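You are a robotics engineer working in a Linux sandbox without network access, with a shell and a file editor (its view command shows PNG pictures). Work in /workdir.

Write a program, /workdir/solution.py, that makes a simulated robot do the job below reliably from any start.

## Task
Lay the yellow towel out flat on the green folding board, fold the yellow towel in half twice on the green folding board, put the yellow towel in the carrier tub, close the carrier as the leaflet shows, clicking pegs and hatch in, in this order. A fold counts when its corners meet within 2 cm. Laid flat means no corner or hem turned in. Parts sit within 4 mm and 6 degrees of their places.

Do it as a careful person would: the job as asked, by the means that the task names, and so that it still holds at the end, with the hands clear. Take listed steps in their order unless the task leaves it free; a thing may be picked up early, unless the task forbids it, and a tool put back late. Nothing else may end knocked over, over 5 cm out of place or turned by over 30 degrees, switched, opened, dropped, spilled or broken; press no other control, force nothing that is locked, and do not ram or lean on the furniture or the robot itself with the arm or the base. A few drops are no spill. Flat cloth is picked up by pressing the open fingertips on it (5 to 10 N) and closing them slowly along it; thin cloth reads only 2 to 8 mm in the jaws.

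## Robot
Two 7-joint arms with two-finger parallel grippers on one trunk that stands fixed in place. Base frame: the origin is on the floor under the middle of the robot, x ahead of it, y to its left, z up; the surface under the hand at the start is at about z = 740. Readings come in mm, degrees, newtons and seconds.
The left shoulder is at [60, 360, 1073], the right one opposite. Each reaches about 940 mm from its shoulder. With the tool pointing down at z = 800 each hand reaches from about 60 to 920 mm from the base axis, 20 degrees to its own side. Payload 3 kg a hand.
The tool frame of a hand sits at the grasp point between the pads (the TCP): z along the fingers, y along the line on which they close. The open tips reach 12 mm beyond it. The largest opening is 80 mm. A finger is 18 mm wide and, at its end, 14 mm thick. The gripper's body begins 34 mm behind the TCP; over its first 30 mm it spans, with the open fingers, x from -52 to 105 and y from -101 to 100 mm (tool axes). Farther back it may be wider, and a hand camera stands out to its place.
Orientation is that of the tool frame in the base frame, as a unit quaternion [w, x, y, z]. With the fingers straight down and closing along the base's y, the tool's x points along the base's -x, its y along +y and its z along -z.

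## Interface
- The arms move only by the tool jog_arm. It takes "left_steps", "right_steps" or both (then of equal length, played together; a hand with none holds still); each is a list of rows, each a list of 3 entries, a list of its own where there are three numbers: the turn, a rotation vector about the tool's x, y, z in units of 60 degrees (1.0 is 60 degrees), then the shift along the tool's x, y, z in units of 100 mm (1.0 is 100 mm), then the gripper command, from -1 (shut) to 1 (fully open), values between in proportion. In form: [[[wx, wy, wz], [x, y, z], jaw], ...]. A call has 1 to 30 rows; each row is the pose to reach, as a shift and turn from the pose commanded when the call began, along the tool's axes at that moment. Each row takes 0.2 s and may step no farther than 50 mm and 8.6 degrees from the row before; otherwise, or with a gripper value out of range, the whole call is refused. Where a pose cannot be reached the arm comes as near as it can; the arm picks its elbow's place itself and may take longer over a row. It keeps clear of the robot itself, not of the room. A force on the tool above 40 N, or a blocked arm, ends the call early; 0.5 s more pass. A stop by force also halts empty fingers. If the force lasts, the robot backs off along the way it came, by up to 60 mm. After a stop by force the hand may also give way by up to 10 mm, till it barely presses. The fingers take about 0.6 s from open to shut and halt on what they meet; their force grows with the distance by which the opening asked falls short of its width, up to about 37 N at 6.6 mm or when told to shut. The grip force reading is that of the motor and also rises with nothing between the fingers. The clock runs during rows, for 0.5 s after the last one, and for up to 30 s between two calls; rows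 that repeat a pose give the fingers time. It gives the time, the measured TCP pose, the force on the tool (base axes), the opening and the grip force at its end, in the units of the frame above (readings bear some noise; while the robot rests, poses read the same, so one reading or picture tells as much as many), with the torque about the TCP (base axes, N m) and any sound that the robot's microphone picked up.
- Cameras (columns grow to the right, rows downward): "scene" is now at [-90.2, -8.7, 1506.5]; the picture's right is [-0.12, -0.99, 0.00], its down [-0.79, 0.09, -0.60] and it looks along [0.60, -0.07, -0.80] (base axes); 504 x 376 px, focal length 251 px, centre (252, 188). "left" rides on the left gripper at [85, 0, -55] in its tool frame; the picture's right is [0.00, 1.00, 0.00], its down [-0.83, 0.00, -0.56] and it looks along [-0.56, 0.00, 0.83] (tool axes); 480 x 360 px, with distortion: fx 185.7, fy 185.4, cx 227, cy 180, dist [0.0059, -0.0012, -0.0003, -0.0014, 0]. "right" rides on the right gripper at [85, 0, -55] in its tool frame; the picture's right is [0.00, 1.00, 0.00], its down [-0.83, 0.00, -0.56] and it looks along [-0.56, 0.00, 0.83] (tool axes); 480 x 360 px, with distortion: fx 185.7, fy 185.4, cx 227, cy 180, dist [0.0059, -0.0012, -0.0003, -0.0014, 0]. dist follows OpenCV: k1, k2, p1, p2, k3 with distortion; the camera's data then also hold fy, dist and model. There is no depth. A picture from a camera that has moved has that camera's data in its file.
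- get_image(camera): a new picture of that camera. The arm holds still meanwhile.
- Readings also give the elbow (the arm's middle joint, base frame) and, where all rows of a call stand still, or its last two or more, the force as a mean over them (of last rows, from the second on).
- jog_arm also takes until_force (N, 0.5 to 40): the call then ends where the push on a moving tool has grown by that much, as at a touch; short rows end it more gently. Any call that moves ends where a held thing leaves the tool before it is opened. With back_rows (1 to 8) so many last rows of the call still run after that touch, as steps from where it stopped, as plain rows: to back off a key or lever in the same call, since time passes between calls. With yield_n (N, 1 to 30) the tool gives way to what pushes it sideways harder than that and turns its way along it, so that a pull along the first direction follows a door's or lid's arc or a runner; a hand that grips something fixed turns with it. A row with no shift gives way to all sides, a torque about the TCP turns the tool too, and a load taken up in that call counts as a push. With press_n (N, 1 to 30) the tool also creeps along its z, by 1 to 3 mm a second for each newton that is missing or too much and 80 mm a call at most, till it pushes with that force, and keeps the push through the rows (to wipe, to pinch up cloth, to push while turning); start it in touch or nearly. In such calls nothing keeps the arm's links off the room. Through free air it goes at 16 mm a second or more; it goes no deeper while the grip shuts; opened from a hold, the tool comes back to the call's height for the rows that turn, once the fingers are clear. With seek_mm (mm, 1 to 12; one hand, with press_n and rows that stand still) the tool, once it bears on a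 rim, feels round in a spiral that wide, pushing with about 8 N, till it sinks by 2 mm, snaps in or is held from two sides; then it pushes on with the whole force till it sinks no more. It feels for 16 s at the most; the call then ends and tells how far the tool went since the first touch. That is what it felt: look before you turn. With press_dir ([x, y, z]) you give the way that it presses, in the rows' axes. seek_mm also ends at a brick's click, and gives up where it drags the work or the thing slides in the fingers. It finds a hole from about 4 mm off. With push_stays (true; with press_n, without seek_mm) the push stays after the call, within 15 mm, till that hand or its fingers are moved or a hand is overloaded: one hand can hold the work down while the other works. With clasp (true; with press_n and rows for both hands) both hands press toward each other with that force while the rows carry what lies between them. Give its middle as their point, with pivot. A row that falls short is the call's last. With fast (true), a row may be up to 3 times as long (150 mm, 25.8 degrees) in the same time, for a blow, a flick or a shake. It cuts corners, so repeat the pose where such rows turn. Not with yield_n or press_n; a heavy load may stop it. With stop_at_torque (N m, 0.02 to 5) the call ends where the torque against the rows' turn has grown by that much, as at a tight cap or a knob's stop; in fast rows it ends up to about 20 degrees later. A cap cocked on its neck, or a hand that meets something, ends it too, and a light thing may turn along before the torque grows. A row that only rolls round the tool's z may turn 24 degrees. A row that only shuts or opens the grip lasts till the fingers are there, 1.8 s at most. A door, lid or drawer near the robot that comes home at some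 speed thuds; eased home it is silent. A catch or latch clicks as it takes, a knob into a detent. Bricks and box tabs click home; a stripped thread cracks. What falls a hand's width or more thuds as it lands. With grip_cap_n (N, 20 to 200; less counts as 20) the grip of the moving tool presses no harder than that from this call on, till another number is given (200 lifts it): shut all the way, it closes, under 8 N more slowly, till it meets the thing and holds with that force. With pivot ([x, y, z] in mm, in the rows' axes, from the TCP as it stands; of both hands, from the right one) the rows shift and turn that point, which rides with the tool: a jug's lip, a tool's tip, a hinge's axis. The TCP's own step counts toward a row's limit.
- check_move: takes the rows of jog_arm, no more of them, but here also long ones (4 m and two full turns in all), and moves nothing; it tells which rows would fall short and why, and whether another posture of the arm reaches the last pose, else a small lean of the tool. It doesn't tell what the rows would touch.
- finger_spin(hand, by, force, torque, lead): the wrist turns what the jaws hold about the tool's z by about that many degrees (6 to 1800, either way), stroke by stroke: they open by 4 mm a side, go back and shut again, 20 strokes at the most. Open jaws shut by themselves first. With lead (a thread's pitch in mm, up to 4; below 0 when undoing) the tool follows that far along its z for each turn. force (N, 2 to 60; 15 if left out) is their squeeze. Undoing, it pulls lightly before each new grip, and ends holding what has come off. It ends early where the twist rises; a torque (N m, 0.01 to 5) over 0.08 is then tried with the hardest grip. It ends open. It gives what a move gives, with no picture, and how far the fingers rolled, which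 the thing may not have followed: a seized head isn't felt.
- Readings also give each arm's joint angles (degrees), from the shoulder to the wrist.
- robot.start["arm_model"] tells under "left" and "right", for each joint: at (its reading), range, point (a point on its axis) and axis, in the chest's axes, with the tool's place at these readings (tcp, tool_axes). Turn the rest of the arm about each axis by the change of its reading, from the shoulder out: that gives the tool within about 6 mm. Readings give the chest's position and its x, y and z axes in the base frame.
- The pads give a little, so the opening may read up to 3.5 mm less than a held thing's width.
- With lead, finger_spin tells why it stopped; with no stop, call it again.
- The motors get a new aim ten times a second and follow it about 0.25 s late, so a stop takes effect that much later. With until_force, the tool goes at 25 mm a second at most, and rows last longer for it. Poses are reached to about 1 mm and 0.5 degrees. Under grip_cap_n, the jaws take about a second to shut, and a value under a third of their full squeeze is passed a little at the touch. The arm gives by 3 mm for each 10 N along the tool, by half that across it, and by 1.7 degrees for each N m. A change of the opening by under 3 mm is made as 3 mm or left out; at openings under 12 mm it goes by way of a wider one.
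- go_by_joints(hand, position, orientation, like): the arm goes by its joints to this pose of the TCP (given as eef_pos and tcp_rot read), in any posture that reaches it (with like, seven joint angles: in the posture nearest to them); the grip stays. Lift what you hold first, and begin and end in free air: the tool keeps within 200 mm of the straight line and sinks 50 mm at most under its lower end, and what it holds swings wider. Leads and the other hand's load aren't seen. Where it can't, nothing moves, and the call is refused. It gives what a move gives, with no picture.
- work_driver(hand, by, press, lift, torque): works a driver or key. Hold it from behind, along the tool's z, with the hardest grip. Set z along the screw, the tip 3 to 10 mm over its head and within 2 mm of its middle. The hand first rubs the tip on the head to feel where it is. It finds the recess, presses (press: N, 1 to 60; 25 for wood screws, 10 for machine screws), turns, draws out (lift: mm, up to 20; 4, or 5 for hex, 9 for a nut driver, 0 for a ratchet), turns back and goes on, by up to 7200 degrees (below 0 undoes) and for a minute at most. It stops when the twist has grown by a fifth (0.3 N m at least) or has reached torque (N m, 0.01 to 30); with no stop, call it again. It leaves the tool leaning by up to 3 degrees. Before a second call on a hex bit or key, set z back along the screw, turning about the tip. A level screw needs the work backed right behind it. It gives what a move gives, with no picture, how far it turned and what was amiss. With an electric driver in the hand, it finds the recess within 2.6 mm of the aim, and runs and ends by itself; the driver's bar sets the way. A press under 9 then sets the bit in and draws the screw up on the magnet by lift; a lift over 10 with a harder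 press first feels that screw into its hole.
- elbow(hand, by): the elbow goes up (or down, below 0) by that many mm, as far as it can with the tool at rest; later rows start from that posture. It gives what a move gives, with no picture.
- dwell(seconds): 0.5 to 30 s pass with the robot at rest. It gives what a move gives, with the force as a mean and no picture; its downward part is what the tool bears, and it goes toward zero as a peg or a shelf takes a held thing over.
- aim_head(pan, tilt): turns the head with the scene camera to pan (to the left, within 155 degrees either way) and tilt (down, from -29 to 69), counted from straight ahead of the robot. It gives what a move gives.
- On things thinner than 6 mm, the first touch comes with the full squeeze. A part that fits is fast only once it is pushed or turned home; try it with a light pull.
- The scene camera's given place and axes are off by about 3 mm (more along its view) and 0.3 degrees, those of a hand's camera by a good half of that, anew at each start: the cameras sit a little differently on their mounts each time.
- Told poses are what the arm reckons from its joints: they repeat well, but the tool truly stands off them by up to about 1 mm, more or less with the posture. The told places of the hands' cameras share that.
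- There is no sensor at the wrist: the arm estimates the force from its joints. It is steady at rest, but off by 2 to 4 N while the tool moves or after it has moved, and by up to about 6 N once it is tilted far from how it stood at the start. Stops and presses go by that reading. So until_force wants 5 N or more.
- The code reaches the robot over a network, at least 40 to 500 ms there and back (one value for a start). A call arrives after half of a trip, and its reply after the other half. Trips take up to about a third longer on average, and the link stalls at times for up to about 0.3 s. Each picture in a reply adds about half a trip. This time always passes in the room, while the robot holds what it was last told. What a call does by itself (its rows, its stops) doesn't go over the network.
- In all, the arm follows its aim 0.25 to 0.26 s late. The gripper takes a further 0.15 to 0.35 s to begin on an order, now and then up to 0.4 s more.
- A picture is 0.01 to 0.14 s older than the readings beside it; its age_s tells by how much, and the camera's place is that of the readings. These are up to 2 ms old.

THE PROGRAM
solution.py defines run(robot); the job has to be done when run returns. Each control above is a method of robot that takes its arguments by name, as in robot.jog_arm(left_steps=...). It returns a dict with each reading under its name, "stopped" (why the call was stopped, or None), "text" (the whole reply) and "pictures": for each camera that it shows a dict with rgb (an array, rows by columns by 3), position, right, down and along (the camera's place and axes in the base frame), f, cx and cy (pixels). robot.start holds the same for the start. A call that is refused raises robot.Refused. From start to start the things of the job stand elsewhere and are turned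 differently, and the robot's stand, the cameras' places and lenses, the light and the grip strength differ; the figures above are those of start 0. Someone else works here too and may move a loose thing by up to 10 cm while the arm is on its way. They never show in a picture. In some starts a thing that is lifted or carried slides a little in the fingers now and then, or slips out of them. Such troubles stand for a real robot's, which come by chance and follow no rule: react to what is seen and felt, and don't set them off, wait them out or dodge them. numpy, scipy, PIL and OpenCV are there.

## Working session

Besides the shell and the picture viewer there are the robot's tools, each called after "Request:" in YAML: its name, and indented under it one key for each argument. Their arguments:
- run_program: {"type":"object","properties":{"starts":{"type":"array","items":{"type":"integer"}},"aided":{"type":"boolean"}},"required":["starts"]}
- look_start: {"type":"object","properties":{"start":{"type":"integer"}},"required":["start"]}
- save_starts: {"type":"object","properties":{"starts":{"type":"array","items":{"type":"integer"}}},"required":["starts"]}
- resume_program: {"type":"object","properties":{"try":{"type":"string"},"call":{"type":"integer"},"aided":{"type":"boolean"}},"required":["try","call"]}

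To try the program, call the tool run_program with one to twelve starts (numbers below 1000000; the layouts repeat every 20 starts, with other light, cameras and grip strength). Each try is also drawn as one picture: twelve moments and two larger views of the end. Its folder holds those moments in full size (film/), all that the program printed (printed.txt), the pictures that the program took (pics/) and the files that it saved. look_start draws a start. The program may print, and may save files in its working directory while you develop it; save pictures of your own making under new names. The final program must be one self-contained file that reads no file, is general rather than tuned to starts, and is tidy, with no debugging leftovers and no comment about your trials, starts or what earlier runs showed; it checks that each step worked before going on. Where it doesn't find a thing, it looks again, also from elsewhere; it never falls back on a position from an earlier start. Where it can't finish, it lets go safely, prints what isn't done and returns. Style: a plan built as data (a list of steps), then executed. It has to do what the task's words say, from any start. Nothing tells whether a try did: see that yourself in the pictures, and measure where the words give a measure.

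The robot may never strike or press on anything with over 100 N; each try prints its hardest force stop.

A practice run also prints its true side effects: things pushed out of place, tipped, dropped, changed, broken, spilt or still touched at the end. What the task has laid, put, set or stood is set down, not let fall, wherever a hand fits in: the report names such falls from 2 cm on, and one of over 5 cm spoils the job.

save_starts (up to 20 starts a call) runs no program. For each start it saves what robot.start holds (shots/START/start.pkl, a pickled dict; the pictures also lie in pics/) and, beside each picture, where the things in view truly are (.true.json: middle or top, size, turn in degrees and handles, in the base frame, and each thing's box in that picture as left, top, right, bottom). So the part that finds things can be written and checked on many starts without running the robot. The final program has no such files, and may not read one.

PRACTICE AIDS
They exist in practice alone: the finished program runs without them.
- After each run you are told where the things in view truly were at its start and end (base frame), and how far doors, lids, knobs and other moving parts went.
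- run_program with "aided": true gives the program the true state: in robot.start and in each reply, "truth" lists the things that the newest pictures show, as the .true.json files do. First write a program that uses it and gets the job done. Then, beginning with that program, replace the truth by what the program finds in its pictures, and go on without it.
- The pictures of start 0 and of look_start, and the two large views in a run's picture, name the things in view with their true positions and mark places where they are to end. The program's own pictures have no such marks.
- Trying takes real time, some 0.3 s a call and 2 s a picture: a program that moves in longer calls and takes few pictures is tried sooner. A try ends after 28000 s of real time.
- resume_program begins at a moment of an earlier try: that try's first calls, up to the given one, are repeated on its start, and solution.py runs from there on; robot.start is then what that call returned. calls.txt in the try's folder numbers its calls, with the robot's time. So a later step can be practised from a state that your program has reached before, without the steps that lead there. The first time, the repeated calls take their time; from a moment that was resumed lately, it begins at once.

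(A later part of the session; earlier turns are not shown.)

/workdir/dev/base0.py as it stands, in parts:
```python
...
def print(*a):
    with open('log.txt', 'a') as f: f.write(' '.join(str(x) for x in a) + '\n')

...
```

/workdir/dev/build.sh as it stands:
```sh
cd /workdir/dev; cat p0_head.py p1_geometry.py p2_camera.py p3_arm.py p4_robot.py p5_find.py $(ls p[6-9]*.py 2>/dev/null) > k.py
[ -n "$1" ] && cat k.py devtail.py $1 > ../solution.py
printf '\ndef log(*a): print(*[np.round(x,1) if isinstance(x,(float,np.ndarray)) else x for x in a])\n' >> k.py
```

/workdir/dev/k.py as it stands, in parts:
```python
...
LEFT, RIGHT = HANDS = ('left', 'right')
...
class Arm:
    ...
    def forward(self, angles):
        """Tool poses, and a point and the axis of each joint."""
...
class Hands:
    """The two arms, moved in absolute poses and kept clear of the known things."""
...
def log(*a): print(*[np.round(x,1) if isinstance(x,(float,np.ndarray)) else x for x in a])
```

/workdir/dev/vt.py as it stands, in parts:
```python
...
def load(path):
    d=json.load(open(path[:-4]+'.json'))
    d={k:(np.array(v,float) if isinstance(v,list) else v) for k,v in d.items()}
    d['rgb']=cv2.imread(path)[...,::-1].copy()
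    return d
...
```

```bash
cd /workdir/dev; cat p7_parts.py; cat t10.py; cat lg.sh st.sh sv.py t16.py t15.py
```

```text
# ---------------------------------------------------------------- handling the rigid parts

Grip = collections.namedtuple('Grip', 'pose width opening fits price')
Reach = collections.namedtuple('Reach', 'cost pose angles')
Move = collections.namedtuple('Move', 'cost hand grip take put goal')
NOWHERE = Reach(np.inf, None, None)

# Each part's place: the thing it goes into, its pose there, and how deep it sinks in.
HOMES = {
    'cover': ('tub', frame([0, 0, SEAT]), 9.0),
    'peg near': ('cover', frame([-146, 0, 17]), 18.0),
    'peg far': ('cover', frame([146, 0, 17]), 18.0),
    'hatch': ('cover', frame([-80, 0, PLATE + 11]), 8.5),
    'bottle': ('cover', frame([85, 0, PLATE + 32]), 11.0),
}
CLICKING = ('peg', 'hatch')


def grips(kind):
    """The ways to hold a part, as the tool in the part's frame; those for tight spots have a price."""
    if kind == 'cover':
        return [Grip(frame([0, 0, 102], tool(yaw, lean)), 14, 40, True, 0)
                for yaw in (-90, 90) for lean in (0, -15, 15, -30, 30)]
    leans = {'peg': (6, 12, 20, 60, 75, 90, 105, 120, 135), 'hatch': (0, 15, 30),
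             'bottle': (0, 20, 40, 55, 65, 75, 90, 105, 120)}[kind]
    width, ways = 2 * RADII[kind], []
    for lean in sorted({sign * lean for lean in leans for sign in (-1, 1)}):
        cosine, sine = abs(np.cos(np.radians(lean))), abs(np.sin(np.radians(lean)))
        end_on = abs(lean) <= 30
        along = 15 if kind == 'bottle' else (TIP * cosine + 9 * sine - 5.5) * end_on
        rise = max(TIP * sine + 9 * cosine + 1.5 - RADII[kind], 0) * (kind != 'hatch')
        shifts = (0, -15, -34) if kind == 'bottle' and abs(lean) > 50 else (0,)
        for shift, more in itertools.product(shifts, (0,) if end_on else (0, 3, 6.5)):
            if rise + more < 7:
                pose = frame([-np.sign(lean) * (rise + more), 0, along + shift], tool(0, lean))
                ways += [Grip(pose, width, width + slack, kind != 'peg' or end_on, more / 6 - shift / 100 + price)
                         for slack, price in ((20, 0), (9, 0.5))]
    for side in (-90, 90):
        if kind == 'bottle':
            ways.append(Grip(frame([17, 0, -5.5], turn(X, side) @ tool(0, -90)), 75, OPEN, False, 3))
        if kind == 'peg':
            for skew, middle, width, price in ((0, -9, 35, 0.3), (20, -8, 35, 1), (-20, -8, 35, 1), (70, 0, 23, 1), (-70, 0, 23, 1)):
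                ways += [Grip(frame([rise, 0, middle], turn(X, side + skew) @ tool(0, -90)), width, width + slack, False,
                              price + more) for rise in (3.5, 6) for slack, more in ((18, 0), (9, 0.5))]
    return ways


def outline_balls(kind):
    """A thing as points all over its boxes."""
    return np.vstack([lattice(*(np.linspace(a, b, int((b - a) / 40) + 2) for a, b in zip(low, high)), [0])
                      for low, high in SHAPES[kind]])


def hover(pose):
    """Where the hand waits and looks before it takes something."""
    return shifted(pose, 65 * Z) if pose[2, 2] < -0.85 else shifted(backed(pose, 42), 28 * Z)


class Parts:
    """Taking, re-gripping and fitting the cover, the pegs, the hatch and the bottle."""

    def __init__(self, hands, eyes):
        self.hands, self.eyes, self.things = hands, eyes, hands.things
        self.held = None

    def home(self, name):
        base, pose, _ = HOMES[name]
        return self.things[base] @ pose

    def rests(self, name):
        """Free places where a part can be set down to be gripped anew."""
        kind, board, cover = kind_of(name), self.things['board'], self.things['cover']
        if kind == 'cover':
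            places = [board @ level(0, y, 16, yaw) for y in (40, -20) for yaw in range(0, 360, 45)]
        elif kind == 'hatch':
            places = [board @ frame([x, y, 16 + 19.5]) for x, y in ((0, 40), (0, -60))]
        else:
            places = [board @ lying(0, 20, 16 + RADII[kind], yaw) for yaw in range(0, 360, 30)]
        if kind == 'peg':
            places += [cover @ lying(x, side * 79, PLATE + 10, -90 * side) for x in (-37.5, 37.5, 100) for side in (-1, 1)]
        return self.vacant(name, places, ('board', 'cover'))

    def vacant(self, name, places, floors):
        room = clearance(posed(outline_balls(kind_of(name)), places), self.hands.obstacles([name, *floors])[1:])
        return [place for place, free in zip(places, room) if free > 15]

    def reaches(self, name, places, ways):
        """The best way to each grip at each place, by hand, place and grip."""
        hands, best = self.hands, collections.defaultdict(lambda: NOWHERE)
        groups = collections.defaultdict(list)
        spins = np.array([level(0, 0, 0, spin) for spin in ([0] if name == 'cover' else range(0, 360, 9))])
        for (where, place), (how, grip) in itertools.product(enumerate(places), enumerate(ways)):
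            poses = place @ spins[::1 if abs(place[2, 2]) < 0.7 else 2] @ grip.pose
            usable = (np.abs(poses[:, 2, 1]) < (0.32 if where == 0 else 0.17)) & (poses[:, 2, 2] < 0.02)
            groups[grip.opening] += [(where, how, pose) for pose in poses[usable]]
        for opening, group in filter(lambda item: item[1], groups.items()):
            free = clearance(posed(hand_balls(opening, 2), [pose for _, _, pose in group]), hands.obstacles([name]))
            group = [entry for entry, room in zip(group, free) if room > 0.5]
            for hand in HANDS if group else ():
                courses = np.array([[hover(pose), pose] for _, _, pose in group])
                costs, angles = hands.rate(hand, courses, opening, [name])
                costs += 0.3 * (1 + courses[:, 1, 2, 2]) + 2 * np.abs(courses[:, 1, 2, 1])
                for (where, how, pose), cost, posture in zip(group, costs, angles):
                    if cost < best[hand, where, how].cost:
                        best[hand, where, how] = Reach(cost, pose, posture)
        return best

    def moves(self, name, places):
        """A function that gives the best move of a part between two of the places, by their numbers."""
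        ways = grips(kind_of(name))
        takes = self.reaches(name, places[:1], ways)
        costs = [min(takes[hand, 0, how].cost for hand in HANDS) + grip.price for how, grip in enumerate(ways)]
        ways = [grip for how, grip in enumerate(ways) if not grip.price or how in np.argsort(costs)[:8]]
        best = self.reaches(name, places, ways)

        def move(start, end, home=False):
            options = [Move(best[hand, start, how].cost + best[hand, end, how].cost + grip.price, hand, grip,
                            best[hand, start, how], best[hand, end, how], None if home else places[end])
                       for hand in HANDS for how, grip in enumerate(ways) if grip.fits or not home]
            return min(options, key=lambda option: option.cost)
        return move

    def plan(self, name):
        """The next move of a part: straight home if one grip serves both ends, else to a rest on the way."""
        places = [self.things[name], self.home(name), *self.rests(name)]
        move = self.moves(name, places)
        direct = move(0, 1, True)
        chains = [(direct.cost, direct)]
        chains += [(move(0, rest).cost + move(rest, 1, True).cost + 1.5, move(0, rest)) for rest in range(2, len(places))]
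        cost, first = min(chains, key=lambda chain: chain[0])
        log('PLAN', name, 'direct', direct.cost, 'best', cost, first.hand, first.goal[:3, 3] if first.goal is not None else 'home', *([] if not np.isfinite(cost) else ['take z', (first.take.pose[:3, 2] * 10).round().astype(int), first.take.cost, 'put z', (first.put.pose[:3, 2] * 10).round().astype(int), first.put.cost, 'w', first.grip.width, first.grip.opening]))
        if not np.isfinite(cost):
            raise Trouble(f'there is no way to take the {name} to its place')
        return first

    def put_aside(self, name, away):
        """Lift a thing and set it down a little farther that way."""
        places = self.vacant(name, [shifted(self.things[name], far * away + aside * np.cross(Z, away))
                                    for far, aside in lattice((45, 70), (0, -30, 30))], ())
        move = self.moves(name, [self.things[name], *places])
        best = min((move(0, end + 1) for end in range(len(places))), key=lambda option: option.cost, default=NOWHERE)
        if not np.isfinite(best.cost):
            raise Trouble(f'there is no room to put the {name} aside')
        self.take(name, best)
        self.set_down(best.put, best.goal)

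    def check_hold(self):
        name, hand, grip = self.held
        if not grip.width - 5 < self.hands.opening(hand) < grip.width + 3:
            raise Trouble(f'the {name} is not in the jaws as it should be')

    def take(self, name, move):
        hands, hand, before = self.hands, move.hand, self.things[name]
        hands.travel(hand, hover(move.take.pose), move.take.angles, OPEN)
        picture = self.eyes.take(hand)
        if not self.eyes.find(picture, name):
            raise Trouble(f'the {name} is no longer where it was')
        goal = self.things[name] @ np.linalg.inv(before) @ move.take.pose
        sight = unit(before[:3, 3] - picture.position)
        if sight[2] > -0.4:
            across = unit(np.cross(sight, Z))
            goal = shifted(move.take.pose, across * (across @ (self.things[name] - before)[:3, 3]))
        log('CORR', name, goal[:3, 3] - move.take.pose[:3, 3], angle_between(goal, move.take.pose), LASTSCORE[0] * 100)
        if span(goal[:3, 3], move.take.pose[:3, 3]) > 14 or angle_between(goal, move.take.pose) > 14:
            raise Trouble(f'the {name} has moved')
        hands.move(hand, hover(goal), hold=2, opening=move.grip.opening)
        hands.move(hand, blend(hover(goal), goal, 0.6), step=15)
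        hands.move(hand, goal, step=5, until_force=10)
        hands.jaws([hand], 0)
        self.held = name, hand, move.grip
        self.check_hold()
        balls = outline_balls(kind_of(name))
        hands.load[hand] = posed(balls, [np.linalg.inv(move.grip.pose)])[0]
        del self.things[name]
        hands.move(hand, shifted(goal, 12 * Z), shifted(goal, 45 * Z), step=8)
        self.check_hold()

    def carry_to(self, reach, height):
        """Bring what is held to that height above a tool pose."""
        hand, above = self.held[1], shifted(reach.pose, height * Z)
        self.hands.travel(hand, above, self.hands.arms[hand].refine(above[None], reach.angles[None])[0][0])
        self.check_hold()

    def let_go(self):
        name, hand, grip = self.held
        hands, pose = self.hands, self.hands.pose(hand)
        hands.jaws([hand], grip.width + 4, grip.opening)
        self.held, hands.load[hand] = None, np.empty((0, 4))
        hands.move(hand, blend(pose, hover(pose), 0.4), hover(pose), step=12)

    def set_down(self, reach, place):
        name, hand, _ = self.held
        self.carry_to(reach, 40)
        self.hands.move(hand, shifted(reach.pose, 12 * Z), step=15)
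        self.hands.through({hand: [shifted(reach.pose, -0.5 * Z)]}, step=2.5, until_force=7)
        self.things[name] = place
        self.let_go()

    def lack(self, hand, goal):
        """How far the hand still is above a pose."""
        return self.hands.pose(hand)[2, 3] - goal[2, 3]

    def push(self, hand, force, rows=8, **options):
        down = (-Z @ self.hands.pose(hand)[:3, :3]).tolist()
        self.hands.jaws([hand], *[0] * rows, press_n=force, press_dir=down, **options)

    def sink(self, reach):
        """Lower what is held into its place, feeling for the way if it lands on the rim."""
        name, hand, _ = self.held
        hands, depth = self.hands, HOMES[name][2]
        lead = 17 * (name == 'bottle')
        self.carry_to(reach, depth + lead + 22)
        hands.move(hand, shifted(reach.pose, (depth + lead + 8) * Z), step=10)
        hands.through({hand: [shifted(reach.pose, -2 * Z)]}, step=2, until_force=7)
        log('LACK', self.lack(hand, reach.pose))
        if self.lack(hand, reach.pose) > depth - 3.5:
            self.push(hand, 12, 2, seek_mm=7)
            log('LACK seek', self.lack(hand, reach.pose))
        if self.lack(hand, reach.pose) > depth - 3.5:
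            raise Trouble(f'the {name} does not go in')
        for force in (10, 14, 18) * (kind_of(name) in CLICKING):
            if not hands.clicked:
                self.push(hand, force)
                log('LACK push', force, self.lack(hand, reach.pose))
        self.things[name] = self.home(name)
        self.let_go()

    def press_home(self, name, hand):
        """Push on a part's top with the shut fingertips till it clicks."""
        hands, rotation = self.hands, self.hands.pose(hand)[:3, :3]
        pose = backed(frame(carry(self.home(name), PROFILES[kind_of(name)][-1][0] * Z), rotation), TIP)
        hands.move(hand, shifted(pose, 30 * Z), opening=0, hold=4)
        hands.through({hand: [shifted(pose, 2 * Z)]}, step=4, until_force=7)
        for force in (12, 20, 30):
            if not hands.clicked:
                self.push(hand, force)
                log('PRESS', force, self.lack(hand, pose))
        hands.move(hand, shifted(pose, 45 * Z), step=12)

    def fit(self, name):
        base = HOMES[name][0]
        for _ in range(4):
            self.eyes.look(name)
            move = self.plan(name)
            if move.goal is None:
                self.eyes.look(base, [move.hand])
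                move = self.plan(name)
            self.take(name, move)
            if move.goal is None:
                self.hands.clicked = False
                self.sink(move.put)
                if kind_of(name) in CLICKING and not self.hands.clicked:
                    self.press_home(name, move.hand)
                log('CHECK', name, (self.eyes.look(name) - self.home(name))[:3, 3], LASTSCORE[0] * 100, self.hands.clicked)
                return
            self.set_down(move.put, move.goal)
        raise Trouble(f'the {name} never came to lie so that it could be fitted')
import pickle,json,time,sys
from k import *; from t7 import tpose
class R: pass
def world(n):
    r=R(); r.start=pickle.load(open(f'/workdir/shots/{n}/start.pkl','rb')); H=Hands(r); E=Eyes(r,H); T={}
    for c in ('scene','left','right'):
        t=json.load(open(f'/workdir/shots/{n}/pics/000_{c}.true.json')); t=t['things'] if isinstance(t,dict) else t
        for x in t:
            if 'centre' in x and all(span(x['centre'],y['centre'])>5 for y in T.get(x['name'],[])): T.setdefault(x['name'],[]).append(x)
    for k,nm in (('tub','carrier tub'),('cover','carrier cover'),('board','green folding board'),('peg-block','peg block'),('bottle-block','bottle block')):
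        if nm in T: t=T[nm][0]; H.things[k]=level(*t['centre'][:2],TABLE,wrap(t['yaw']+90*('block' not in k),360 if k=='cover' else 180))
    p=Picture(r.start['pictures']['scene'])
    if 'leaflet' in T: t=T['leaflet'][0]; H.things['leaflet']=level(*t['centre'][:2],TABLE,t['yaw']+90)@frame([-90,0,0],turn(Y,28-90))
    else:
        from ds import dataset
        for m,D in dataset():
            if m%20==n: H.things['leaflet']=find_leaflet(Picture(D['scene']['pic']))
    for k in ('peg-block','bottle-block'):
        if k not in H.things: E.find(p,k)
    H.things['hatch']=tpose('hatch',T['feeding hatch'][0]); H.things['bottle']=tpose('bottle',T['drinking bottle'][0])
    H.things['peg near'],H.things['peg far']=[tpose('peg',t) for t in T['cover peg']]
    return H,E,Parts(H,E)
if __name__=='__main__':
  import k; k.log=lambda *a:None
  for n in range(20):
    H,E,P=world(n); t=time.time(); print(n,'L' if 'leaflet' in H.things else '-',end=' ')
    for name in HOMES:
        for leg in range(4):
            try: m=P.plan(name)
            except Trouble: print(name[:1]+name[4:5],'FAIL',end=' '); break
            print('%s%s%.1f/%.1f%s'%(m.hand[0].upper(),'>' if m.goal is not None else ':',m.take.cost,m.put.cost,'e'*(m.grip.width==35)+'n'*(m.grip.opening-m.grip.width<10)+('r%d'%np.degrees(abs(m.take.pose[2,1])) if abs(m.take.pose[2,1])>.05 else '')),end=' ')
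            if m.goal is None: break
            H.things[name]=m.goal
        H.things[name]=P.home(name); print('|',end=' ')
    print('%.0fs'%(time.time()-t))
#!/bin/bash
# lg.sh RUN [pattern]: the non-motion lines of the logs
for d in /workdir/runs/$1*; do echo "== $(basename $d)"; grep -v -e '^#' $d/log.txt | grep -v -e "${2:-^THING}" | cut -c1-${3:-220}; done
#!/bin/bash
d=$(ls -d /workdir/runs/* | tail -${1:-1}); for r in $d; do echo $r; grep -e TRUE4 -e "press_n" -e "^STOW" -e "Trouble" -e CHOOSE -e "|" $r/log.txt | cut -c1-${2:-110}; done
#!/usr/bin/env python3
"""sv.py cols scale run:shot ... -> v/a.png; hand pictures flipped"""
import sys, glob; sys.path.insert(0,'/workdir/dev')
import cv2, numpy as np, ds, vt
ims=[]
for a in sys.argv[3:]:
    r,ns=a.split(':')
    d=glob.glob(f'/workdir/runs/{r}')[0]; fs=sorted(glob.glob(d+'/shot*.pkl'))
    for n in ns.split(','):
        f=fs[int(n[1:])] if n[0]=='i' else f'{d}/shot{int(n):03d}.pkl'
        s=ds.shot(f); im=s['pic']['rgb']
        if s['cam']!='scene': im=im[::-1,::-1]
        im=cv2.resize(np.ascontiguousarray(im),None,fx=float(sys.argv[2]),fy=float(sys.argv[2]),interpolation=cv2.INTER_CUBIC)
        cv2.putText(im,f[-7:-4],(4,16),0,0.55,(255,0,0),2); ims.append(im)
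vt.save('a',ims,int(sys.argv[1]))
import sys; sys.path.insert(0,'/workdir/dev')
import vt, numpy as np, cv2, k
from t15 import shots, tr
def view(p,d,z,w,h,res,c=None):
    t=tr(d,'yellow towel','own_corners'); C=np.array(t['own_corners'],float)
    c=t['centre'] if c is None else c
    u=np.arange(-w,w,res); v=np.arange(-h,h,res)
    g=np.dstack([c[0]-v[:,None]+0*u,c[1]-u+0*v[:,None],np.full((len(v),len(u)),z)])
    px=p.project(g).astype(np.float32); im=cv2.remap(p.rgb.clip(0,255).astype(np.uint8),px[...,0],px[...,1],cv2.INTER_CUBIC)
    for q,col in zip(p.on_level(p.project(C),z),((255,0,0),(0,0,255),(0,255,255),(255,0,255))):
        cv2.circle(im,(int((c[1]-q[1]+w)/res),int((c[0]-q[0]+h)/res)),3,col,-1)
    return im
if __name__=='__main__':
    ims=[]
    for a in sys.argv[2:]:
        r,ns=a.split(':'); S=shots(r)
        for n in ns.split(','):
            _,p,d=S[int(n[1:])] if n[0]=='i' else [s for s in S if s[0]==int(n)][0]
            t=tr(d,'yellow towel','own_corners'); C=np.array(t['own_corners']); big=k.span(C[0],C[1])>80
            ims.append(view(p,d,C[:,2].mean(),200 if big else 125,150 if k.span(C[1],C[2])>80 else 90 if big else 125,0.5 if big else 0.6))
    vt.save('a',ims,int(sys.argv[1]))
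import ds, k, numpy as np, glob, sys
from k import *
np.set_printoptions(precision=0,suppress=True,linewidth=200)
def shots(run):
    white={};mount={h:[] for h in HANDS}; out=[]
    for f in sorted(glob.glob(glob.glob('/workdir/runs/'+run)[0]+'/shot*.pkl')):
        d=ds.shot(f); c=d['cam']; p=Picture(d['pic'],white.get(c),*(ds.hand_pose(d) if c in HANDS else ())); white[c]=p.white
        if c in HANDS:
            m=p.place_by_pads() if p.opening>79 else None
            if m is not None: mount[c].append(m)
            p.mask_hand()
            if mount[c]: p.position+=p.hand[:3,:3]@(np.median(mount[c],0)-CAMERA_AT)
        out.append((int(f[-7:-4]),p,d))
    return out
def tr(d,name,key='centre'):
    return ([x for x in d['truth'] or [] if x['name']==name and key in x] or [None])[0]
if __name__=='__main__':
  for run in ('014_start0','014_start1','014_start2'):
    S=shots(run); b=[tr(d,'green folding board') for _,_,d in S]; b=[x for x in b if x][0]; B=level(*b['centre'][:2],740,b['yaw']+90)
    for n,p,d in S[3:24]:
        t=tr(d,'yellow towel','own_corners')
        if not t: continue
        C=np.array(t['own_corners'])[[2,3,0,1]]; two=span(C[0],C[3])<60
        if span(C[0],C[1])<80: continue
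        o=Outline(p,B,(150,205),756+3.7*(1+two))
        if o.hidden>0.025: continue
        f=o.flap()
        if two: print(run,n,'lower',(o.lower_corners()-C[[3,2]])[:,:2].ravel(),'upper',(o.upper_corners()-C[[0,1]])[:,:2].ravel())
        else: print(run[4:],n,(o.corners-C)[:,:2].ravel(),(o.blunt*10).round(),f and (f[0]-C[0])[:2],len(o.points)//100,(o.ridge-o.centre)[:2])
```

```bash
cd /workdir/runs; ls -d 02[0-9]* 03*; for s in 2 8; do echo == $s; tail -22 024_start$s/log.txt | cut -c1-260; done; grep -h REFUSED */log.txt | cut -d' ' -f2- | cut -c1-200 | sort | uniq -c | sort -rn | head
```

```text
020_start7
021_start7
022_start2
023_start2
024_start0
024_start11
024_start2
024_start8
025_start0
026_start0
027_start0
028_start0
029_start0
030_start0
031_start0
032_start3
033_start0
033_start15
033_start19
033_start2
033_start3
033_start8
== 2
#219 t466 go_ l [571.6,506.5,970.6] F [-1,1,-2] op 80.0 g 0 J [-10,13,-5,114,-4,69,-13]  
#220 picture left
PLAN peg near direct 1.6 best 1.6 left home take z [0,-9,-3] 0.9 put z [3,0,-9] 0.7 w 20.0 40.0
#221 t468 go_ l [636.8,428.2,1002.] F [1,1,-1] op 80.0 g 0 J [-2,32,-5,81,-2,101,-6]  
#222 picture left
PLAN peg near direct 1.6 best 1.6 left home take z [0,-9,-3] 0.9 put z [3,0,-9] 0.7 w 20.0 40.0
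#223 t474 go_ l [560.4,555.7,956.9] F [1,0,-3] op 80.0 g 0 J [-50,34,13,99,42,99,-141]  
#224 t475 jog l [559.1,555.7,923.2] F [0,1,-1] op 80.0 g 0 J [-50,37,13,99,41,97,-143]  
#225 picture left
CORR peg near [0.3,-0.,0.] 0.0 92.8
#226 t476 jog l [560.1,556.,922.1] F [0,1,0] op 40.0 g 0 J [-50,38,13,99,41,97,-143]  
#227 t477 jog l [560.1,532.2,897.] F [2,2,-1] op 40.0 g 0 J [-48,38,14,102,42,93,-145]  
#228 t479 jog l [558.9,516.7,879.5] F [2,2,-2] op 40.0 g 0 J [-48,39,14,104,43,90,-146]  {'until_force': 10}
#229 t480 jog l [558.9,516.7,879.6] F [1,2,-2] op 18.8 g 31 J [-48,39,14,104,43,90,-147]  
#230 t482 jog l [558.9,516.,924.8] F [0,2,-2] op 18.8 g 31 J [-48,34,14,105,44,93,-144]  
#231 t487 go_ l [520.3,299.9,1060.2] F [0,1,-2] op 18.6 g 31 J [9,-14,-1,135,0,58,8]  
#232 go_by_joints REFUSED it found no way there; nothing moved
^^^^^^^^^^^^^^
  File "solution.py", line 662, in travel
    raise Trouble(f'the {hand} hand finds no way to {goal[:3, 3].round()}')
<run_path>.Trouble: the left hand finds no way to [447. 428. 859.]

== 8
PLAN peg near direct 4.5 best 4.5 left home take z [0,-10,-2] 1.7 put z [2,0,-10] 2.8 w 20.0 40.0
#181 t414 go_ l [488.7,426.,1002.8] F [1,0,-2] op 79.5 g 0 J [-5,6,-2,120,-4,88,-6]  
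#182 picture left
PLAN peg near direct 4.5 best 4.5 left home take z [0,-10,-2] 1.7 put z [2,0,-10] 2.8 w 20.0 40.0
#183 t420 go_ l [547.3,553.7,985.3] F [0,-2,0] op 79.5 g 0 J [-51,33,12,100,47,106,-141]  
#184 t421 jog l [548.8,554.3,916.1] F [-2,-2,0] op 79.5 g 0 J [-50,41,12,98,45,102,-145]  
#185 picture left
CORR peg near [0.1,-0.,0.] 0.0 67.6
#186 t423 jog l [547.7,553.,915.1] F [-1,-1,0] op 39.7 g 0 J [-50,40,12,100,45,101,-146]  
#187 t424 jog l [547.7,529.3,893.9] F [-1,-2,0] op 39.7 g 0 J [-49,41,12,102,46,98,-147]  
#188 t426 jog l [547.4,512.5,879.] F [0,-3,0] op 39.7 g 0 J [-48,41,13,104,46,96,-148]  {'until_force': 10}
#189 t427 jog l [547.4,512.8,879.1] F [0,-2,0] op 18.9 g 31 J [-48,41,13,104,46,96,-148]  
#190 t429 jog l [548.1,512.7,923.6] F [-1,-2,-1] op 18.9 g 31 J [-49,36,13,106,48,98,-146]  
#191 t431 jog l [547.5,512.8,1063.7] F [-1,-2,-1] op 18.9 g 31 J [-51,22,15,106,52,108,-136]  
#192 go_by_joints REFUSED it found no way there; nothing moved
#193 t436 go_ l [519.8,299.8,1059.6] F [0,0,0] op 18.9 g 31 J [9,-14,-2,135,0,58,7]  
#194 go_by_joints REFUSED it found no way there; nothing moved
^^^^^^^^^^^^^^
  File "solution.py", line 662, in travel
    raise Trouble(f'the {hand} hand finds no way to {goal[:3, 3].round()}')
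<run_path>.Trouble: the left hand finds no way to [300. 427. 858.]

     18 go_by_joints REFUSED it found no way there; nothing moved
```

```bash
cd /workdir/runs; grep -c "go_ " */log.txt | awk -F: '{s+=$2} END {print s}'; grep -B1 -A2 REFUSED */log.txt | grep -v "^--" | cut -c1-170 | sed 's/log.txt//' | head -80; grep -h "go_ " */log.txt | grep like | cut -c1-200 | head -30
```

```text
1409
015_start1/-#54 t102 go_ r [399.4,-620.5,1079.8] F [0,-1,0] op 79.7 g 0 J [-36,-21,-2,140,0,61,-37]  
015_start1/:#55 go_by_joints REFUSED it found no way there; nothing moved
015_start1/-#56 t104 go_ l [519.6,299.4,1059.9] F [-1,0,2] op 79.9 g 0 J [10,-14,-2,136,-1,58,8]  
015_start1/-#57 t107 go_ l [545.3,-216.,920.9] F [0,1,2] op 79.9 g 0 J [49,47,1,70,-1,63,-41]  
018_start0/-#62 t108 jog r [545.4,244.3,959.4] F [2,3,1] op 18.9 g 37 J [13,46,43,94,88,22,-134]  
018_start0/:#63 go_by_joints REFUSED it found no way there; nothing moved
018_start0/-#64 t112 go_ r [520.,-300.,1059.7] F [0,1,1] op 18.9 g 37 J [7,-14,1,135,0,58,7]  
018_start0/:#65 go_by_joints REFUSED it found no way there; nothing moved
018_start0/-^^^^^^^^^^^^^^^^^^^^^^^^^^^^^^^^^^^^^^^^^^^^^
018_start0/-  File "solution.py", line 658, in travel
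019_start0/-[177.0, -113.1, 1252.1] [28.8, 340.1, 1397.0]
019_start0/:#3 go_by_joints REFUSED it found no way there; nothing moved
019_start0/:#4 go_by_joints REFUSED it found no way there; nothing moved
019_start0/:#5 go_by_joints REFUSED it found no way there; nothing moved
019_start0/-#6 t11 jog r [331.1,327.2,963.5] F [1,1,-2] op 80.0 g 0 J [35,51,55,80,-63,73,-80]  
019_start0/-#7 t12 jog r [327.6,327.6,963.5] F [1,1,-2] op 80.0 g 0 J [35,51,55,80,-63,73,-80]  
020_start7/-goal 348 378 0.0
020_start7/:#8 go_by_joints REFUSED it found no way there; nothing moved
020_start7/-#9 t17 jog r [374.4,352.8,963.4] F [-1,2,-1] op 80.0 g 0 J [44,54,44,66,-57,72,-88]  
020_start7/-    | right hand out of reach, approached as far as the arm can: row 2 (row 2: the arm would meet the other arm; short by 37.0 mm and 0.0 degrees)
020_start7/-goal 298 328 0.0
020_start7/:#15 go_by_joints REFUSED it found no way there; nothing moved
020_start7/-#16 t25 jog r [298.3,278.2,945.8] F [-1,1,-1] op 80.0 g 0 J [69,28,5,100,-29,50,-89]  
020_start7/-    | right hand out of reach, approached as far as the arm can: row 1 (row 1: the arm would meet the other arm; short by 26.0 mm and 0.0 degrees)
020_start7/-goal 348 328 0.0
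020_start7/:#18 go_by_joints REFUSED it found no way there; nothing moved
020_start7/-#19 t28 jog r [348.1,326.8,963.] F [-1,2,-1] op 80.0 g 0 J [50,42,30,80,-44,63,-88]  
020_start7/-#20 t30 jog r [348.3,328.8,962.4] F [0,2,-2] op 80.0 g 0 J [44,45,39,79,-51,66,-84]  
021_start7/-goal 348 378 0.0
021_start7/:#6 go_by_joints REFUSED it found no way there; nothing moved
021_start7/-#7 t18 jog r [366.,361.1,963.6] F [0,2,-1] op 80.0 g 0 J [38,66,66,63,-78,84,-84]  
021_start7/-    | right hand out of reach, approached as far as the arm can: row 2 (row 2: the arm would meet the other arm; short by 24.0 mm and 0.0 degrees)
021_start7/-goal 298 328 0.0
021_start7/:#13 go_by_joints REFUSED it found no way there; nothing moved
021_start7/-#14 t27 jog r [298.3,277.9,940.] F [-1,2,-2] op 80.0 g 0 J [69,29,5,100,-29,49,-88]  
021_start7/-    | right hand out of reach, approached as far as the arm can: row 1 (row 1: the arm would meet the other arm; short by 28.0 mm and 0.0 degrees)
021_start7/-goal 348 328 0.0
021_start7/:#16 go_by_joints REFUSED it found no way there; nothing moved
021_start7/-#17 t29 jog r [326.6,304.1,951.2] F [-1,1,-1] op 80.0 g 0 J [59,35,16,90,-35,56,-88]  
021_start7/-    | stopped in row 2 (left hand): the arm was blocked (arm near the other arm); the commanded pose is now the measured one
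021_start7/-goal 270 328 0.0
021_start7/:#19 go_by_joints REFUSED it found no way there; nothing moved
021_start7/-#20 t33 jog r [316.3,328.2,963.2] F [-1,2,-1] op 80.0 g 0 J [39,47,48,82,-58,70,-80]  
021_start7/-    | right hand out of reach, approached as far as the arm can: row 1 (row 1: the arm would meet the other arm; short by 8.0 mm and 0.0 degrees)
021_start7/-goal 298 378 0.0
021_start7/:#22 go_by_joints REFUSED it found no way there; nothing moved
021_start7/-#23 t35 jog r [315.9,328.1,963.3] F [-2,1,-2] op 80.0 g 0 J [39,47,48,82,-58,70,-80]  
021_start7/-    | right hand out of reach, approached as far as the arm can: row 1 (row 1: the arm would meet the other arm; short by 26.0 mm and 0.0 degrees)
024_start2/-#231 t487 go_ l [520.3,299.9,1060.2] F [0,1,-2] op 18.6 g 31 J [9,-14,-1,135,0,58,8]  
024_start2/:#232 go_by_joints REFUSED it found no way there; nothing moved
024_start2/-^^^^^^^^^^^^^^
024_start2/-  File "solution.py", line 662, in travel
024_start8/-#191 t431 jog l [547.5,512.8,1063.7] F [-1,-2,-1] op 18.9 g 31 J [-51,22,15,106,52,108,-136]  
024_start8/:#192 go_by_joints REFUSED it found no way there; nothing moved
024_start8/-#193 t436 go_ l [519.8,299.8,1059.6] F [0,0,0] op 18.9 g 31 J [9,-14,-2,135,0,58,7]  
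024_start8/:#194 go_by_joints REFUSED it found no way there; nothing moved
024_start8/-^^^^^^^^^^^^^^
024_start8/-  File "solution.py", line 662, in travel
033_start8/-#13 t40 jog r [159.7,-959.9,1080.1] F [0,0,2] op 34.2 g 0 J [-74,10,-7,104,1,66,-2]  
033_start8/:#14 go_by_joints REFUSED it found no way there; nothing moved
033_start8/-#15 t44 go_ r [520.2,-299.9,1060.2] F [2,0,0] op 34.2 g 0 J [9,-14,-2,135,0,58,8]  
033_start8/-#16 t49 go_ r [383.9,151.6,924.8] F [1,-1,0] op 34.2 g 0 J [43,21,15,114,-7,46,-153]  
#6 t9 go_ r [549.1,-229.3,1045.8] F [-2,0,0] op 80.0 g 0 J [9,2,5,117,3,74,13] like [19, 2, -5, 117, 4, 74, 12] 
#4 t8 go_ l [548.9,229.6,1046.3] F [0,0,0] op 79.9 g 0 J [8,2,5,117,3,74,13] like [19, 2, -5, 117, 4, 74, 12] 
#13 t20 go_ l [448.,467.8,929.2] F [3,-1,1] op 79.9 g 0 J [-10,-2,-17,144,35,60,39] like [-18, -2, -9, 144, 35, 60, 39] 
#4 t7 go_ l [548.8,229.2,1045.6] F [-1,-1,-1] op 80.1 g 0 J [10,2,4,117,3,74,13] like [19, 2, -5, 117, 4, 74, 12] 
#4 t7 go_ l [548.4,229.6,1045.7] F [1,-2,-1] op 79.9 g 0 J [10,2,4,118,3,74,13] like [19, 2, -5, 117, 4, 74, 12] 
#6 t9 go_ r [549.3,-228.9,1045.3] F [-1,1,2] op 79.9 g 0 J [9,2,4,117,3,74,13] like [19, 2, -5, 117, 4, 74, 12] 
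#4 t7 go_ l [548.6,229.6,1045.7] F [0,0,0] op 80.1 g 0 J [10,2,4,117,3,74,13] like [19, 2, -5, 117, 4, 74, 12] 
#6 t10 go_ r [548.9,-231.1,1045.8] F [0,-2,-1] op 80.1 g 0 J [10,2,4,118,3,74,13] like [19, 2, -5, 117, 4, 74, 12] 
#4 t7 go_ l [548.2,229.4,1045.8] F [4,-1,-1] op 80.2 g 0 J [10,2,4,118,3,74,13] like [19, 2, -5, 117, 4, 74, 12] 
#6 t10 go_ r [548.6,-229.5,1045.9] F [0,2,0] op 80.2 g 0 J [9,2,4,117,3,74,12] like [19, 2, -5, 117, 4, 74, 12] 
#4 t9 go_ l [549.3,229.4,1045.8] F [-1,-1,1] op 79.9 g 0 J [10,2,3,117,3,74,12] like [19, 2, -5, 117, 4, 74, 12] 
#6 t12 go_ r [550.1,-228.9,1046.1] F [-1,-1,-1] op 79.9 g 0 J [9,3,5,117,4,74,12] like [19, 2, -5, 117, 4, 74, 12] 
#6 t10 go_ r [548.6,-229.9,1046.1] F [-1,-1,1] op 80.0 g 0 J [9,2,4,118,3,74,13] like [19, 2, -5, 117, 4, 74, 12] 
#6 t10 go_ r [548.8,-229.8,1045.5] F [0,2,0] op 80.1 g 0 J [9,2,4,117,3,74,13] like [19, 2, -5, 117, 4, 74, 12] 
#4 t8 go_ l [548.9,230.5,1045.6] F [0,0,-1] op 79.9 g 0 J [10,2,3,117,3,74,13] like [19, 2, -5, 117, 4, 74, 12] 
#4 t9 go_ l [549.3,230.6,1045.5] F [0,1,-1] op 80.1 g 0 J [9,2,4,117,3,74,12] like [19, 2, -5, 117, 4, 74, 12] 
#6 t12 go_ r [548.8,-230.9,1045.8] F [1,-2,1] op 80.1 g 0 J [9,2,5,118,3,74,12] like [19, 2, -5, 117, 4, 74, 12] 
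#7 t14 go_ r [549.2,-229.6,1045.7] F [-1,2,-2] op 80.0 g 0 J [10,2,4,117,3,74,12] like [19, 2, -5, 117, 4, 74, 12] 
#4 t9 go_ l [548.9,230.9,1045.7] F [-1,0,1] op 79.9 g 0 J [9,2,5,117,3,74,13] like [19, 2, -5, 117, 4, 74, 12] 
#7 t15 go_ r [549.1,-230.6,1046.] F [-1,1,1] op 79.9 g 0 J [9,2,5,117,3,74,12] like [19, 2, -5, 117, 4, 74, 12] 
#4 t8 go_ l [549.2,229.4,1045.8] F [0,2,0] op 80.0 g 0 J [10,2,4,117,3,74,12] like [19, 2, -5, 117, 4, 74, 12] 
#72 t126 go_ r [460.7,-89.3,925.5] F [-2,0,0] op 29.6 g 0 J [16,2,18,140,-1,38,-110] like [25, 2, 9, 140, -1, 38, -111] 
#4 t9 go_ l [549.,229.5,1045.4] F [0,4,-2] op 80.1 g 0 J [10,2,4,117,3,74,13] like [19, 2, -5, 117, 4, 74, 12] 
#4 t8 go_ l [548.7,229.7,1045.8] F [1,3,2] op 80.0 g 0 J [10,2,4,118,3,74,13] like [19, 2, -5, 117, 4, 74, 12] 
#4 t9 go_ l [548.9,230.7,1045.9] F [-1,0,1] op 79.9 g 0 J [9,2,4,118,3,74,12] like [19, 2, -5, 117, 4, 74, 12] 
#7 t15 go_ r [549.1,-229.6,1045.5] F [0,-1,-1] op 79.9 g 0 J [11,2,3,117,3,74,12] like [19, 2, -5, 117, 4, 74, 12] 
#4 t8 go_ l [549.2,229.7,1045.7] F [0,2,0] op 80.0 g 0 J [9,2,4,117,3,74,12] like [19, 2, -5, 117, 4, 74, 12] 
#4 t11 go_ l [549.4,230.5,1045.8] F [0,2,-1] op 80.1 g 0 J [9,2,5,117,3,74,12] like [19, 2, -5, 117, 4, 74, 12] 
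#12 t27 go_ r [427.8,-65.2,925.8] F [2,1,1] op 33.9 g 0 J [37,0,2,142,0,37,5] like [46, 1, -7, 142, 0, 37, 5] 
#95 t227 go_ r [496.3,-253.8,921.9] F [0,1,2] op 79.8 g 0 J [20,-2,-7,147,-1,36,-75] like [10, -2, 4, 147, 0, 36, -75] 
```

```bash
cd /workdir/dev; sh build.sh; cat > t29.py <<'E'
import re,glob,pickle
from k import *
class R: pass
r=R(); r.start=pickle.load(open('/workdir/shots/0/start.pkl','rb')); H=Hands(r)
def tube(hand,a,b):
    P=H.arms[hand].forward(np.linspace(a,b,30))[0][:,:3,3]; d=P[-1]-P[0]
    s=np.clip((P-P[0])@d/max(d@d,1),0,1)
    return np.linalg.norm(P-P[0]-np.outer(s,d),axis=1).max(), min(P[0,2],P[-1,2])-P[:,2].min()
if __name__=='__main__':
  out=[]
  for f in glob.glob('/workdir/runs/0*/log.txt'):
    last={}
    for l in open(f):
        m=re.match(r'#(\d+) t(\d+) (\w+) ([lr]) \[(.*?)\].* J \[(.*?)\]',l)
        if not m: continue
        h={'l':LEFT,'r':RIGHT}[m[4]]; J=np.array(m[6].split(','),float)
        if m[3]=='go_' and h in last: out.append((*tube(h,last[h],J),f[14:-8],m[1],h,last[h].astype(int).tolist(),J.astype(int).tolist(),m[5]))
        last[h]=J
  for o in sorted(out,key=lambda o:-o[0])[:14]: print('%.0f %.0f'%o[:2],*o[2:])
  print()
  for o in sorted(out,key=lambda o:-o[1])[:10]: print('%.0f %.0f'%o[:2],*o[2:])
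  print()
  for o in out:
    if abs(o[6][4])>100 and o[6][5]<15 or abs(o[5][4])>100 and o[5][5]<15: print('%.0f %.0f'%o[:2],*o[2:])
E
python3 t29.py
```

```text
493 0 021_start7 4 right [-75, 10, -6, 104, 1, 66, -2] [63, 42, 7, 74, -27, 58, -100] 400.3,327.3,962.3
492 0 022_start2 54 right [43, 50, 38, 78, -45, 63, -89] [-73, 10, -8, 104, 2, 66, -2] 160.9,-960.1,1080.2
491 0 022_start2 49 right [-78, 10, -2, 104, 0, 66, -1] [43, 50, 38, 78, -45, 63, -89] 348.9,328.1,918.3
480 0 033_start8 25 right [55, 32, 17, 97, -11, 53, -139] [-71, 10, -10, 104, 2, 66, -2] 159.7,-960.1,1079.9
477 0 024_start8 23 right [54, 32, 17, 97, -11, 53, -140] [-76, 10, -5, 104, 1, 66, -1] 159.9,-960.1,1079.9
471 0 022_start2 37 right [-74, 10, -8, 104, 2, 66, -2] [40, 39, 36, 94, -51, 56, -81] 347.8,277.7,918.9
463 0 022_start2 42 right [39, 39, 37, 95, -51, 56, -81] [-78, 10, -2, 104, 0, 66, -1] 160.7,-960.2,1080.2
455 0 024_start11 200 right [-74, 10, -7, 104, 1, 66, -2] [54, 47, -8, 63, 43, 64, 91] 519.3,297.7,1002.4
454 0 020_start7 6 right [-80, -32, -3, 148, -1, 63, -1] [62, 42, 7, 75, -28, 58, -99] 399.1,326.8,962.6
454 0 022_start2 15 right [35, 30, 40, 110, -51, 52, -75] [-74, 10, -8, 104, 2, 66, -2] 159.8,-960.2,1079.6
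451 0 024_start8 118 left [36, 50, 23, 61, 17, 77, 76] [-72, 10, -10, 104, 2, 66, -2] 159.5,960.,1080.2
449 0 022_start2 10 right [-72, 10, -9, 104, 2, 66, -2] [34, 26, 42, 110, -47, 54, -78] 298.4,228.,954.1
449 0 024_start11 173 right [53, 46, -7, 64, 42, 64, 91] [-72, 10, -9, 104, 2, 66, -1] 160.3,-959.7,1079.9
448 0 033_start15 48 left [-73, 10, -8, 104, 2, 66, -2] [66, 25, 0, 107, 0, 48, -24] 321.9,-221.7,921.9

291 204 024_start0 119 right [-82, 57, 129, 143, -41, 83, -197] [-75, 10, -6, 104, 1, 66, -1] 160.1,-959.9,1080.2
287 186 024_start0 127 right [-75, 10, -6, 104, 1, 66, -1] [-81, 52, 127, 146, -40, 76, -194] 360.,-131.,1065.5
288 186 024_start0 97 right [-78, 10, -3, 104, 0, 66, -1] [-82, 52, 128, 146, -40, 75, -194] 359.6,-132.2,1065.8
271 180 024_start0 112 right [-75, 10, -6, 104, 1, 66, -1] [-83, 51, 124, 144, -42, 76, -201] 391.7,-153.7,1065.7
265 151 024_start0 89 right [-86, 49, 124, 150, -42, 69, -198] [-78, 10, -3, 104, 0, 66, -1] 159.5,-959.7,1080.5
268 150 024_start0 134 right [-82, 47, 121, 147, -42, 68, -197] [-75, 10, -6, 104, 1, 66, -1] 159.7,-960.,1080.2
266 148 024_start0 104 right [-83, 46, 122, 147, -42, 68, -197] [-75, 10, -6, 104, 1, 66, -1] 160.,-960.5,1080.
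249 110 024_start0 64 left [-75, 10, -6, 104, 2, 66, -2] [-78, 46, 110, 152, -51, 60, -198] 381.,144.6,960.4
121 101 024_start0 82 right [45, 19, -7, 117, 16, 60, 28] [-77, 41, 104, 153, -53, 53, -196] 388.4,-152.4,925.1
93 90 018_start1 106 left [-23, 45, 80, 108, -72, 137, -204] [8, 32, -2, 71, 3, 97, 6] 698.,278.8,1068.2

138 3 013_start132 34 right [9, 35, -7, 87, 5, 93, 1] [2, 4, -7, 141, -102, -3, -82] 554.8,-310.4,936.5
116 28 023_start2 3 left [6, -25, 6, 155, 3, 50, 9] [-78, 19, 113, 160, 136, -31, 75] 298.7,278.4,888.
1 0 023_start2 4 left [-78, 19, 113, 160, 136, -31, 75] [-69, 14, 103, 160, 136, -25, 74] 298.7,277.7,866.2
15 3 023_start2 5 left [-69, 14, 103, 160, 136, -25, 74] [-21, 4, 48, 156, 159, -17, 47] 299.,278.2,843.9
50 29 023_start2 8 left [-86, 14, 118, 158, 145, -28, 64] [72, -12, -35, 163, 140, -22, 74] 299.4,278.6,888.2
0 0 023_start2 9 left [72, -12, -35, 163, 140, -22, 74] [71, -7, -33, 163, 138, -17, 77] 299.,278.,866.1
1 0 023_start2 10 left [71, -7, -33, 163, 138, -17, 77] [67, -2, -26, 165, 131, -11, 88] 298.8,278.2,844.1
181 0 023_start2 13 left [-44, -2, 86, 166, 129, -8, 92] [114, 20, -119, 161, -140, -28, -41] 299.1,327.7,887.9
3 0 023_start2 14 left [114, 20, -119, 161, -140, -28, -41] [115, 9, -115, 159, -156, -20, -22] 298.6,328.,865.7
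1 0 023_start2 15 left [115, 9, -115, 159, -156, -20, -22] [87, 7, -88, 159, -153, -16, -26] 298.7,327.8,844.2
63 38 023_start2 18 left [120, 16, -123, 160, -148, -26, -32] [-35, -15, 33, 163, -153, -20, -26] 298.4,328.2,887.5
2 0 023_start2 19 left [-35, -15, 33, 163, -153, -20, -26] [-52, -14, 44, 167, -135, -16, -50] 299.,328.,866.1
0 0 023_start2 20 left [-52, -14, 44, 167, -135, -16, -50] [-50, -7, 42, 167, -135, -9, -52] 299.2,328.1,843.6
43 35 023_start2 23 left [-52, -21, 44, 166, -134, -23, -50] [83, 19, -115, 160, -136, -30, -71] 299.3,428.1,887.6
1 0 023_start2 24 left [83, 19, -115, 160, -136, -30, -71] [74, 14, -106, 160, -137, -24, -70] 299.1,428.2,865.8
9 2 023_start2 25 left [74, 14, -106, 160, -137, -24, -70] [25, 4, -50, 157, -161, -17, -42] 298.8,428.7,844.2
52 32 023_start2 28 left [92, 14, -121, 159, -146, -27, -60] [-66, -13, 33, 163, -141, -22, -69] 298.7,427.6,888.4
0 0 023_start2 29 left [-66, -13, 33, 163, -141, -22, -69] [-65, -8, 31, 164, -140, -17, -72] 299.1,427.8,866.3
2 0 023_start2 30 left [-65, -8, 31, 164, -140, -17, -72] [-56, -3, 17, 167, -128, -11, -89] 298.4,427.5,843.7
16 0 023_start2 33 left [-13, 0, -28, 168, -118, -8, -101] [81, 7, -91, 149, -162, -26, -25] 348.8,378.3,888.
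1 0 023_start2 34 left [81, 7, -91, 149, -162, -26, -25] [49, 6, -58, 149, -163, -22, -24] 348.8,378.1,866.6
1 0 023_start2 35 left [49, 6, -58, 149, -163, -22, -24] [39, 10, -51, 150, -152, -19, -37] 349.1,378.,844.5
18 13 023_start2 38 left [82, 6, -90, 149, -165, -26, -22] [-48, -5, 38, 153, -165, -20, -23] 349.2,377.9,888.
78 37 023_start2 39 left [-48, -5, 38, 153, -165, -20, -23] [81, 23, -102, 164, -108, -28, -88] 349.3,378.5,865.7
44 16 023_start2 40 left [81, 23, -102, 164, -108, -28, -88] [25, 4, -37, 154, -156, -12, -35] 349.3,377.6,844.6
256 7 023_start2 43 left [116, 7, -127, 153, -158, -20, -31] [-77, 12, 94, 150, 149, -28, 43] 348.8,328.2,887.8
3 0 023_start2 44 left [-77, 12, 94, 150, 149, -28, 43] [-44, 7, 57, 149, 162, -23, 29] 348.7,327.4,865.7
1 0 023_start2 45 left [-44, 7, 57, 149, 162, -23, 29] [-35, 10, 50, 150, 151, -20, 41] 349.1,327.9,844.1
15 11 023_start2 48 left [-75, 6, 87, 148, 165, -26, 24] [48, -5, -36, 153, 165, -20, 26] 348.8,328.4,888.4
26 11 023_start2 49 left [48, -5, -36, 153, 165, -20, 26] [-81, 8, 101, 157, 138, -18, 59] 349.,328.2,865.5
7 0 023_start2 50 left [-81, 8, 101, 157, 138, -18, 59] [-27, 4, 46, 155, 146, -12, 50] 349.3,328.1,843.4
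54 18 023_start2 53 left [93, -22, -69, 161, 119, -29, 79] [-59, 16, 103, 155, 139, -31, 80] 298.8,228.3,887.6
13 2 023_start2 54 left [-59, 16, 103, 155, 139, -31, 80] [-15, 4, 52, 152, 163, -22, 52] 299.,227.6,866.1
0 0 023_start2 55 left [-15, 4, 52, 152, 163, -22, 52] [3, 7, 36, 152, 156, -19, 61] 299.,228.,844.1
42 30 023_start2 58 left [-59, 15, 103, 155, 140, -30, 78] [68, -5, -24, 156, 151, -22, 70] 298.8,227.8,887.8
0 0 023_start2 59 left [68, -5, -24, 156, 151, -22, 70] [68, -1, -24, 157, 150, -18, 72] 299.1,227.5,866.1
0 0 023_start2 60 left [68, -1, -24, 157, 150, -18, 72] [69, 3, -23, 158, 146, -13, 78] 298.5,228.1,843.9
115 0 022_start2 3 left [6, -25, 6, 155, 3, 50, 9] [26, -14, 22, 160, 153, -22, 72] 298.,227.9,919.3
392 0 022_start2 8 left [19, -14, 27, 159, 157, -21, 67] [-74, 10, -7, 104, 2, 66, -2] 159.6,959.7,1080.
373 0 022_start2 16 left [-74, 10, -7, 104, 2, 66, -2] [65, -17, -30, 160, 147, -29, 64] 298.9,278.3,918.3
1 0 022_start2 21 left [67, -17, -31, 161, 145, -29, 67] [52, -21, -30, 163, 147, -28, 52] 299.1,328.1,918.
336 0 022_start2 26 left [56, -22, -33, 164, 143, -29, 56] [-59, -18, 28, 161, -148, -28, -59] 299.1,427.7,918.6
310 0 022_start2 31 left [-62, -19, 29, 162, -145, -29, -63] [22, -11, 8, 156, 154, -19, 53] 347.3,278.1,918.9
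346 0 022_start2 36 left [11, -11, 16, 155, 160, -19, 45] [-73, 10, -8, 104, 2, 66, -2] 159.7,959.9,1079.9
311 0 022_start2 43 left [-73, 10, -8, 104, 2, 66, -2] [-61, -18, 56, 154, -144, -28, -35] 348.5,328.,918.
313 0 022_start2 48 left [-61, -18, 56, 154, -145, -28, -35] [-78, 10, -3, 104, 0, 66, -1] 159.6,960.,1079.9
283 0 022_start2 55 left [-78, 10, -3, 104, 0, 66, -1] [-70, -17, 54, 155, -143, -29, -48] 349.,377.5,918.3
17 0 022_start2 60 left [-76, -20, 57, 156, -136, -31, -56] [-34, -5, 12, 148, -155, -20, -44] 397.7,428.4,919.
124 2 013_start198 34 right [12, 19, -6, 112, 5, 83, 4] [0, -10, -1, 155, -116, 0, -66] 458.5,-286.6,936.9
```

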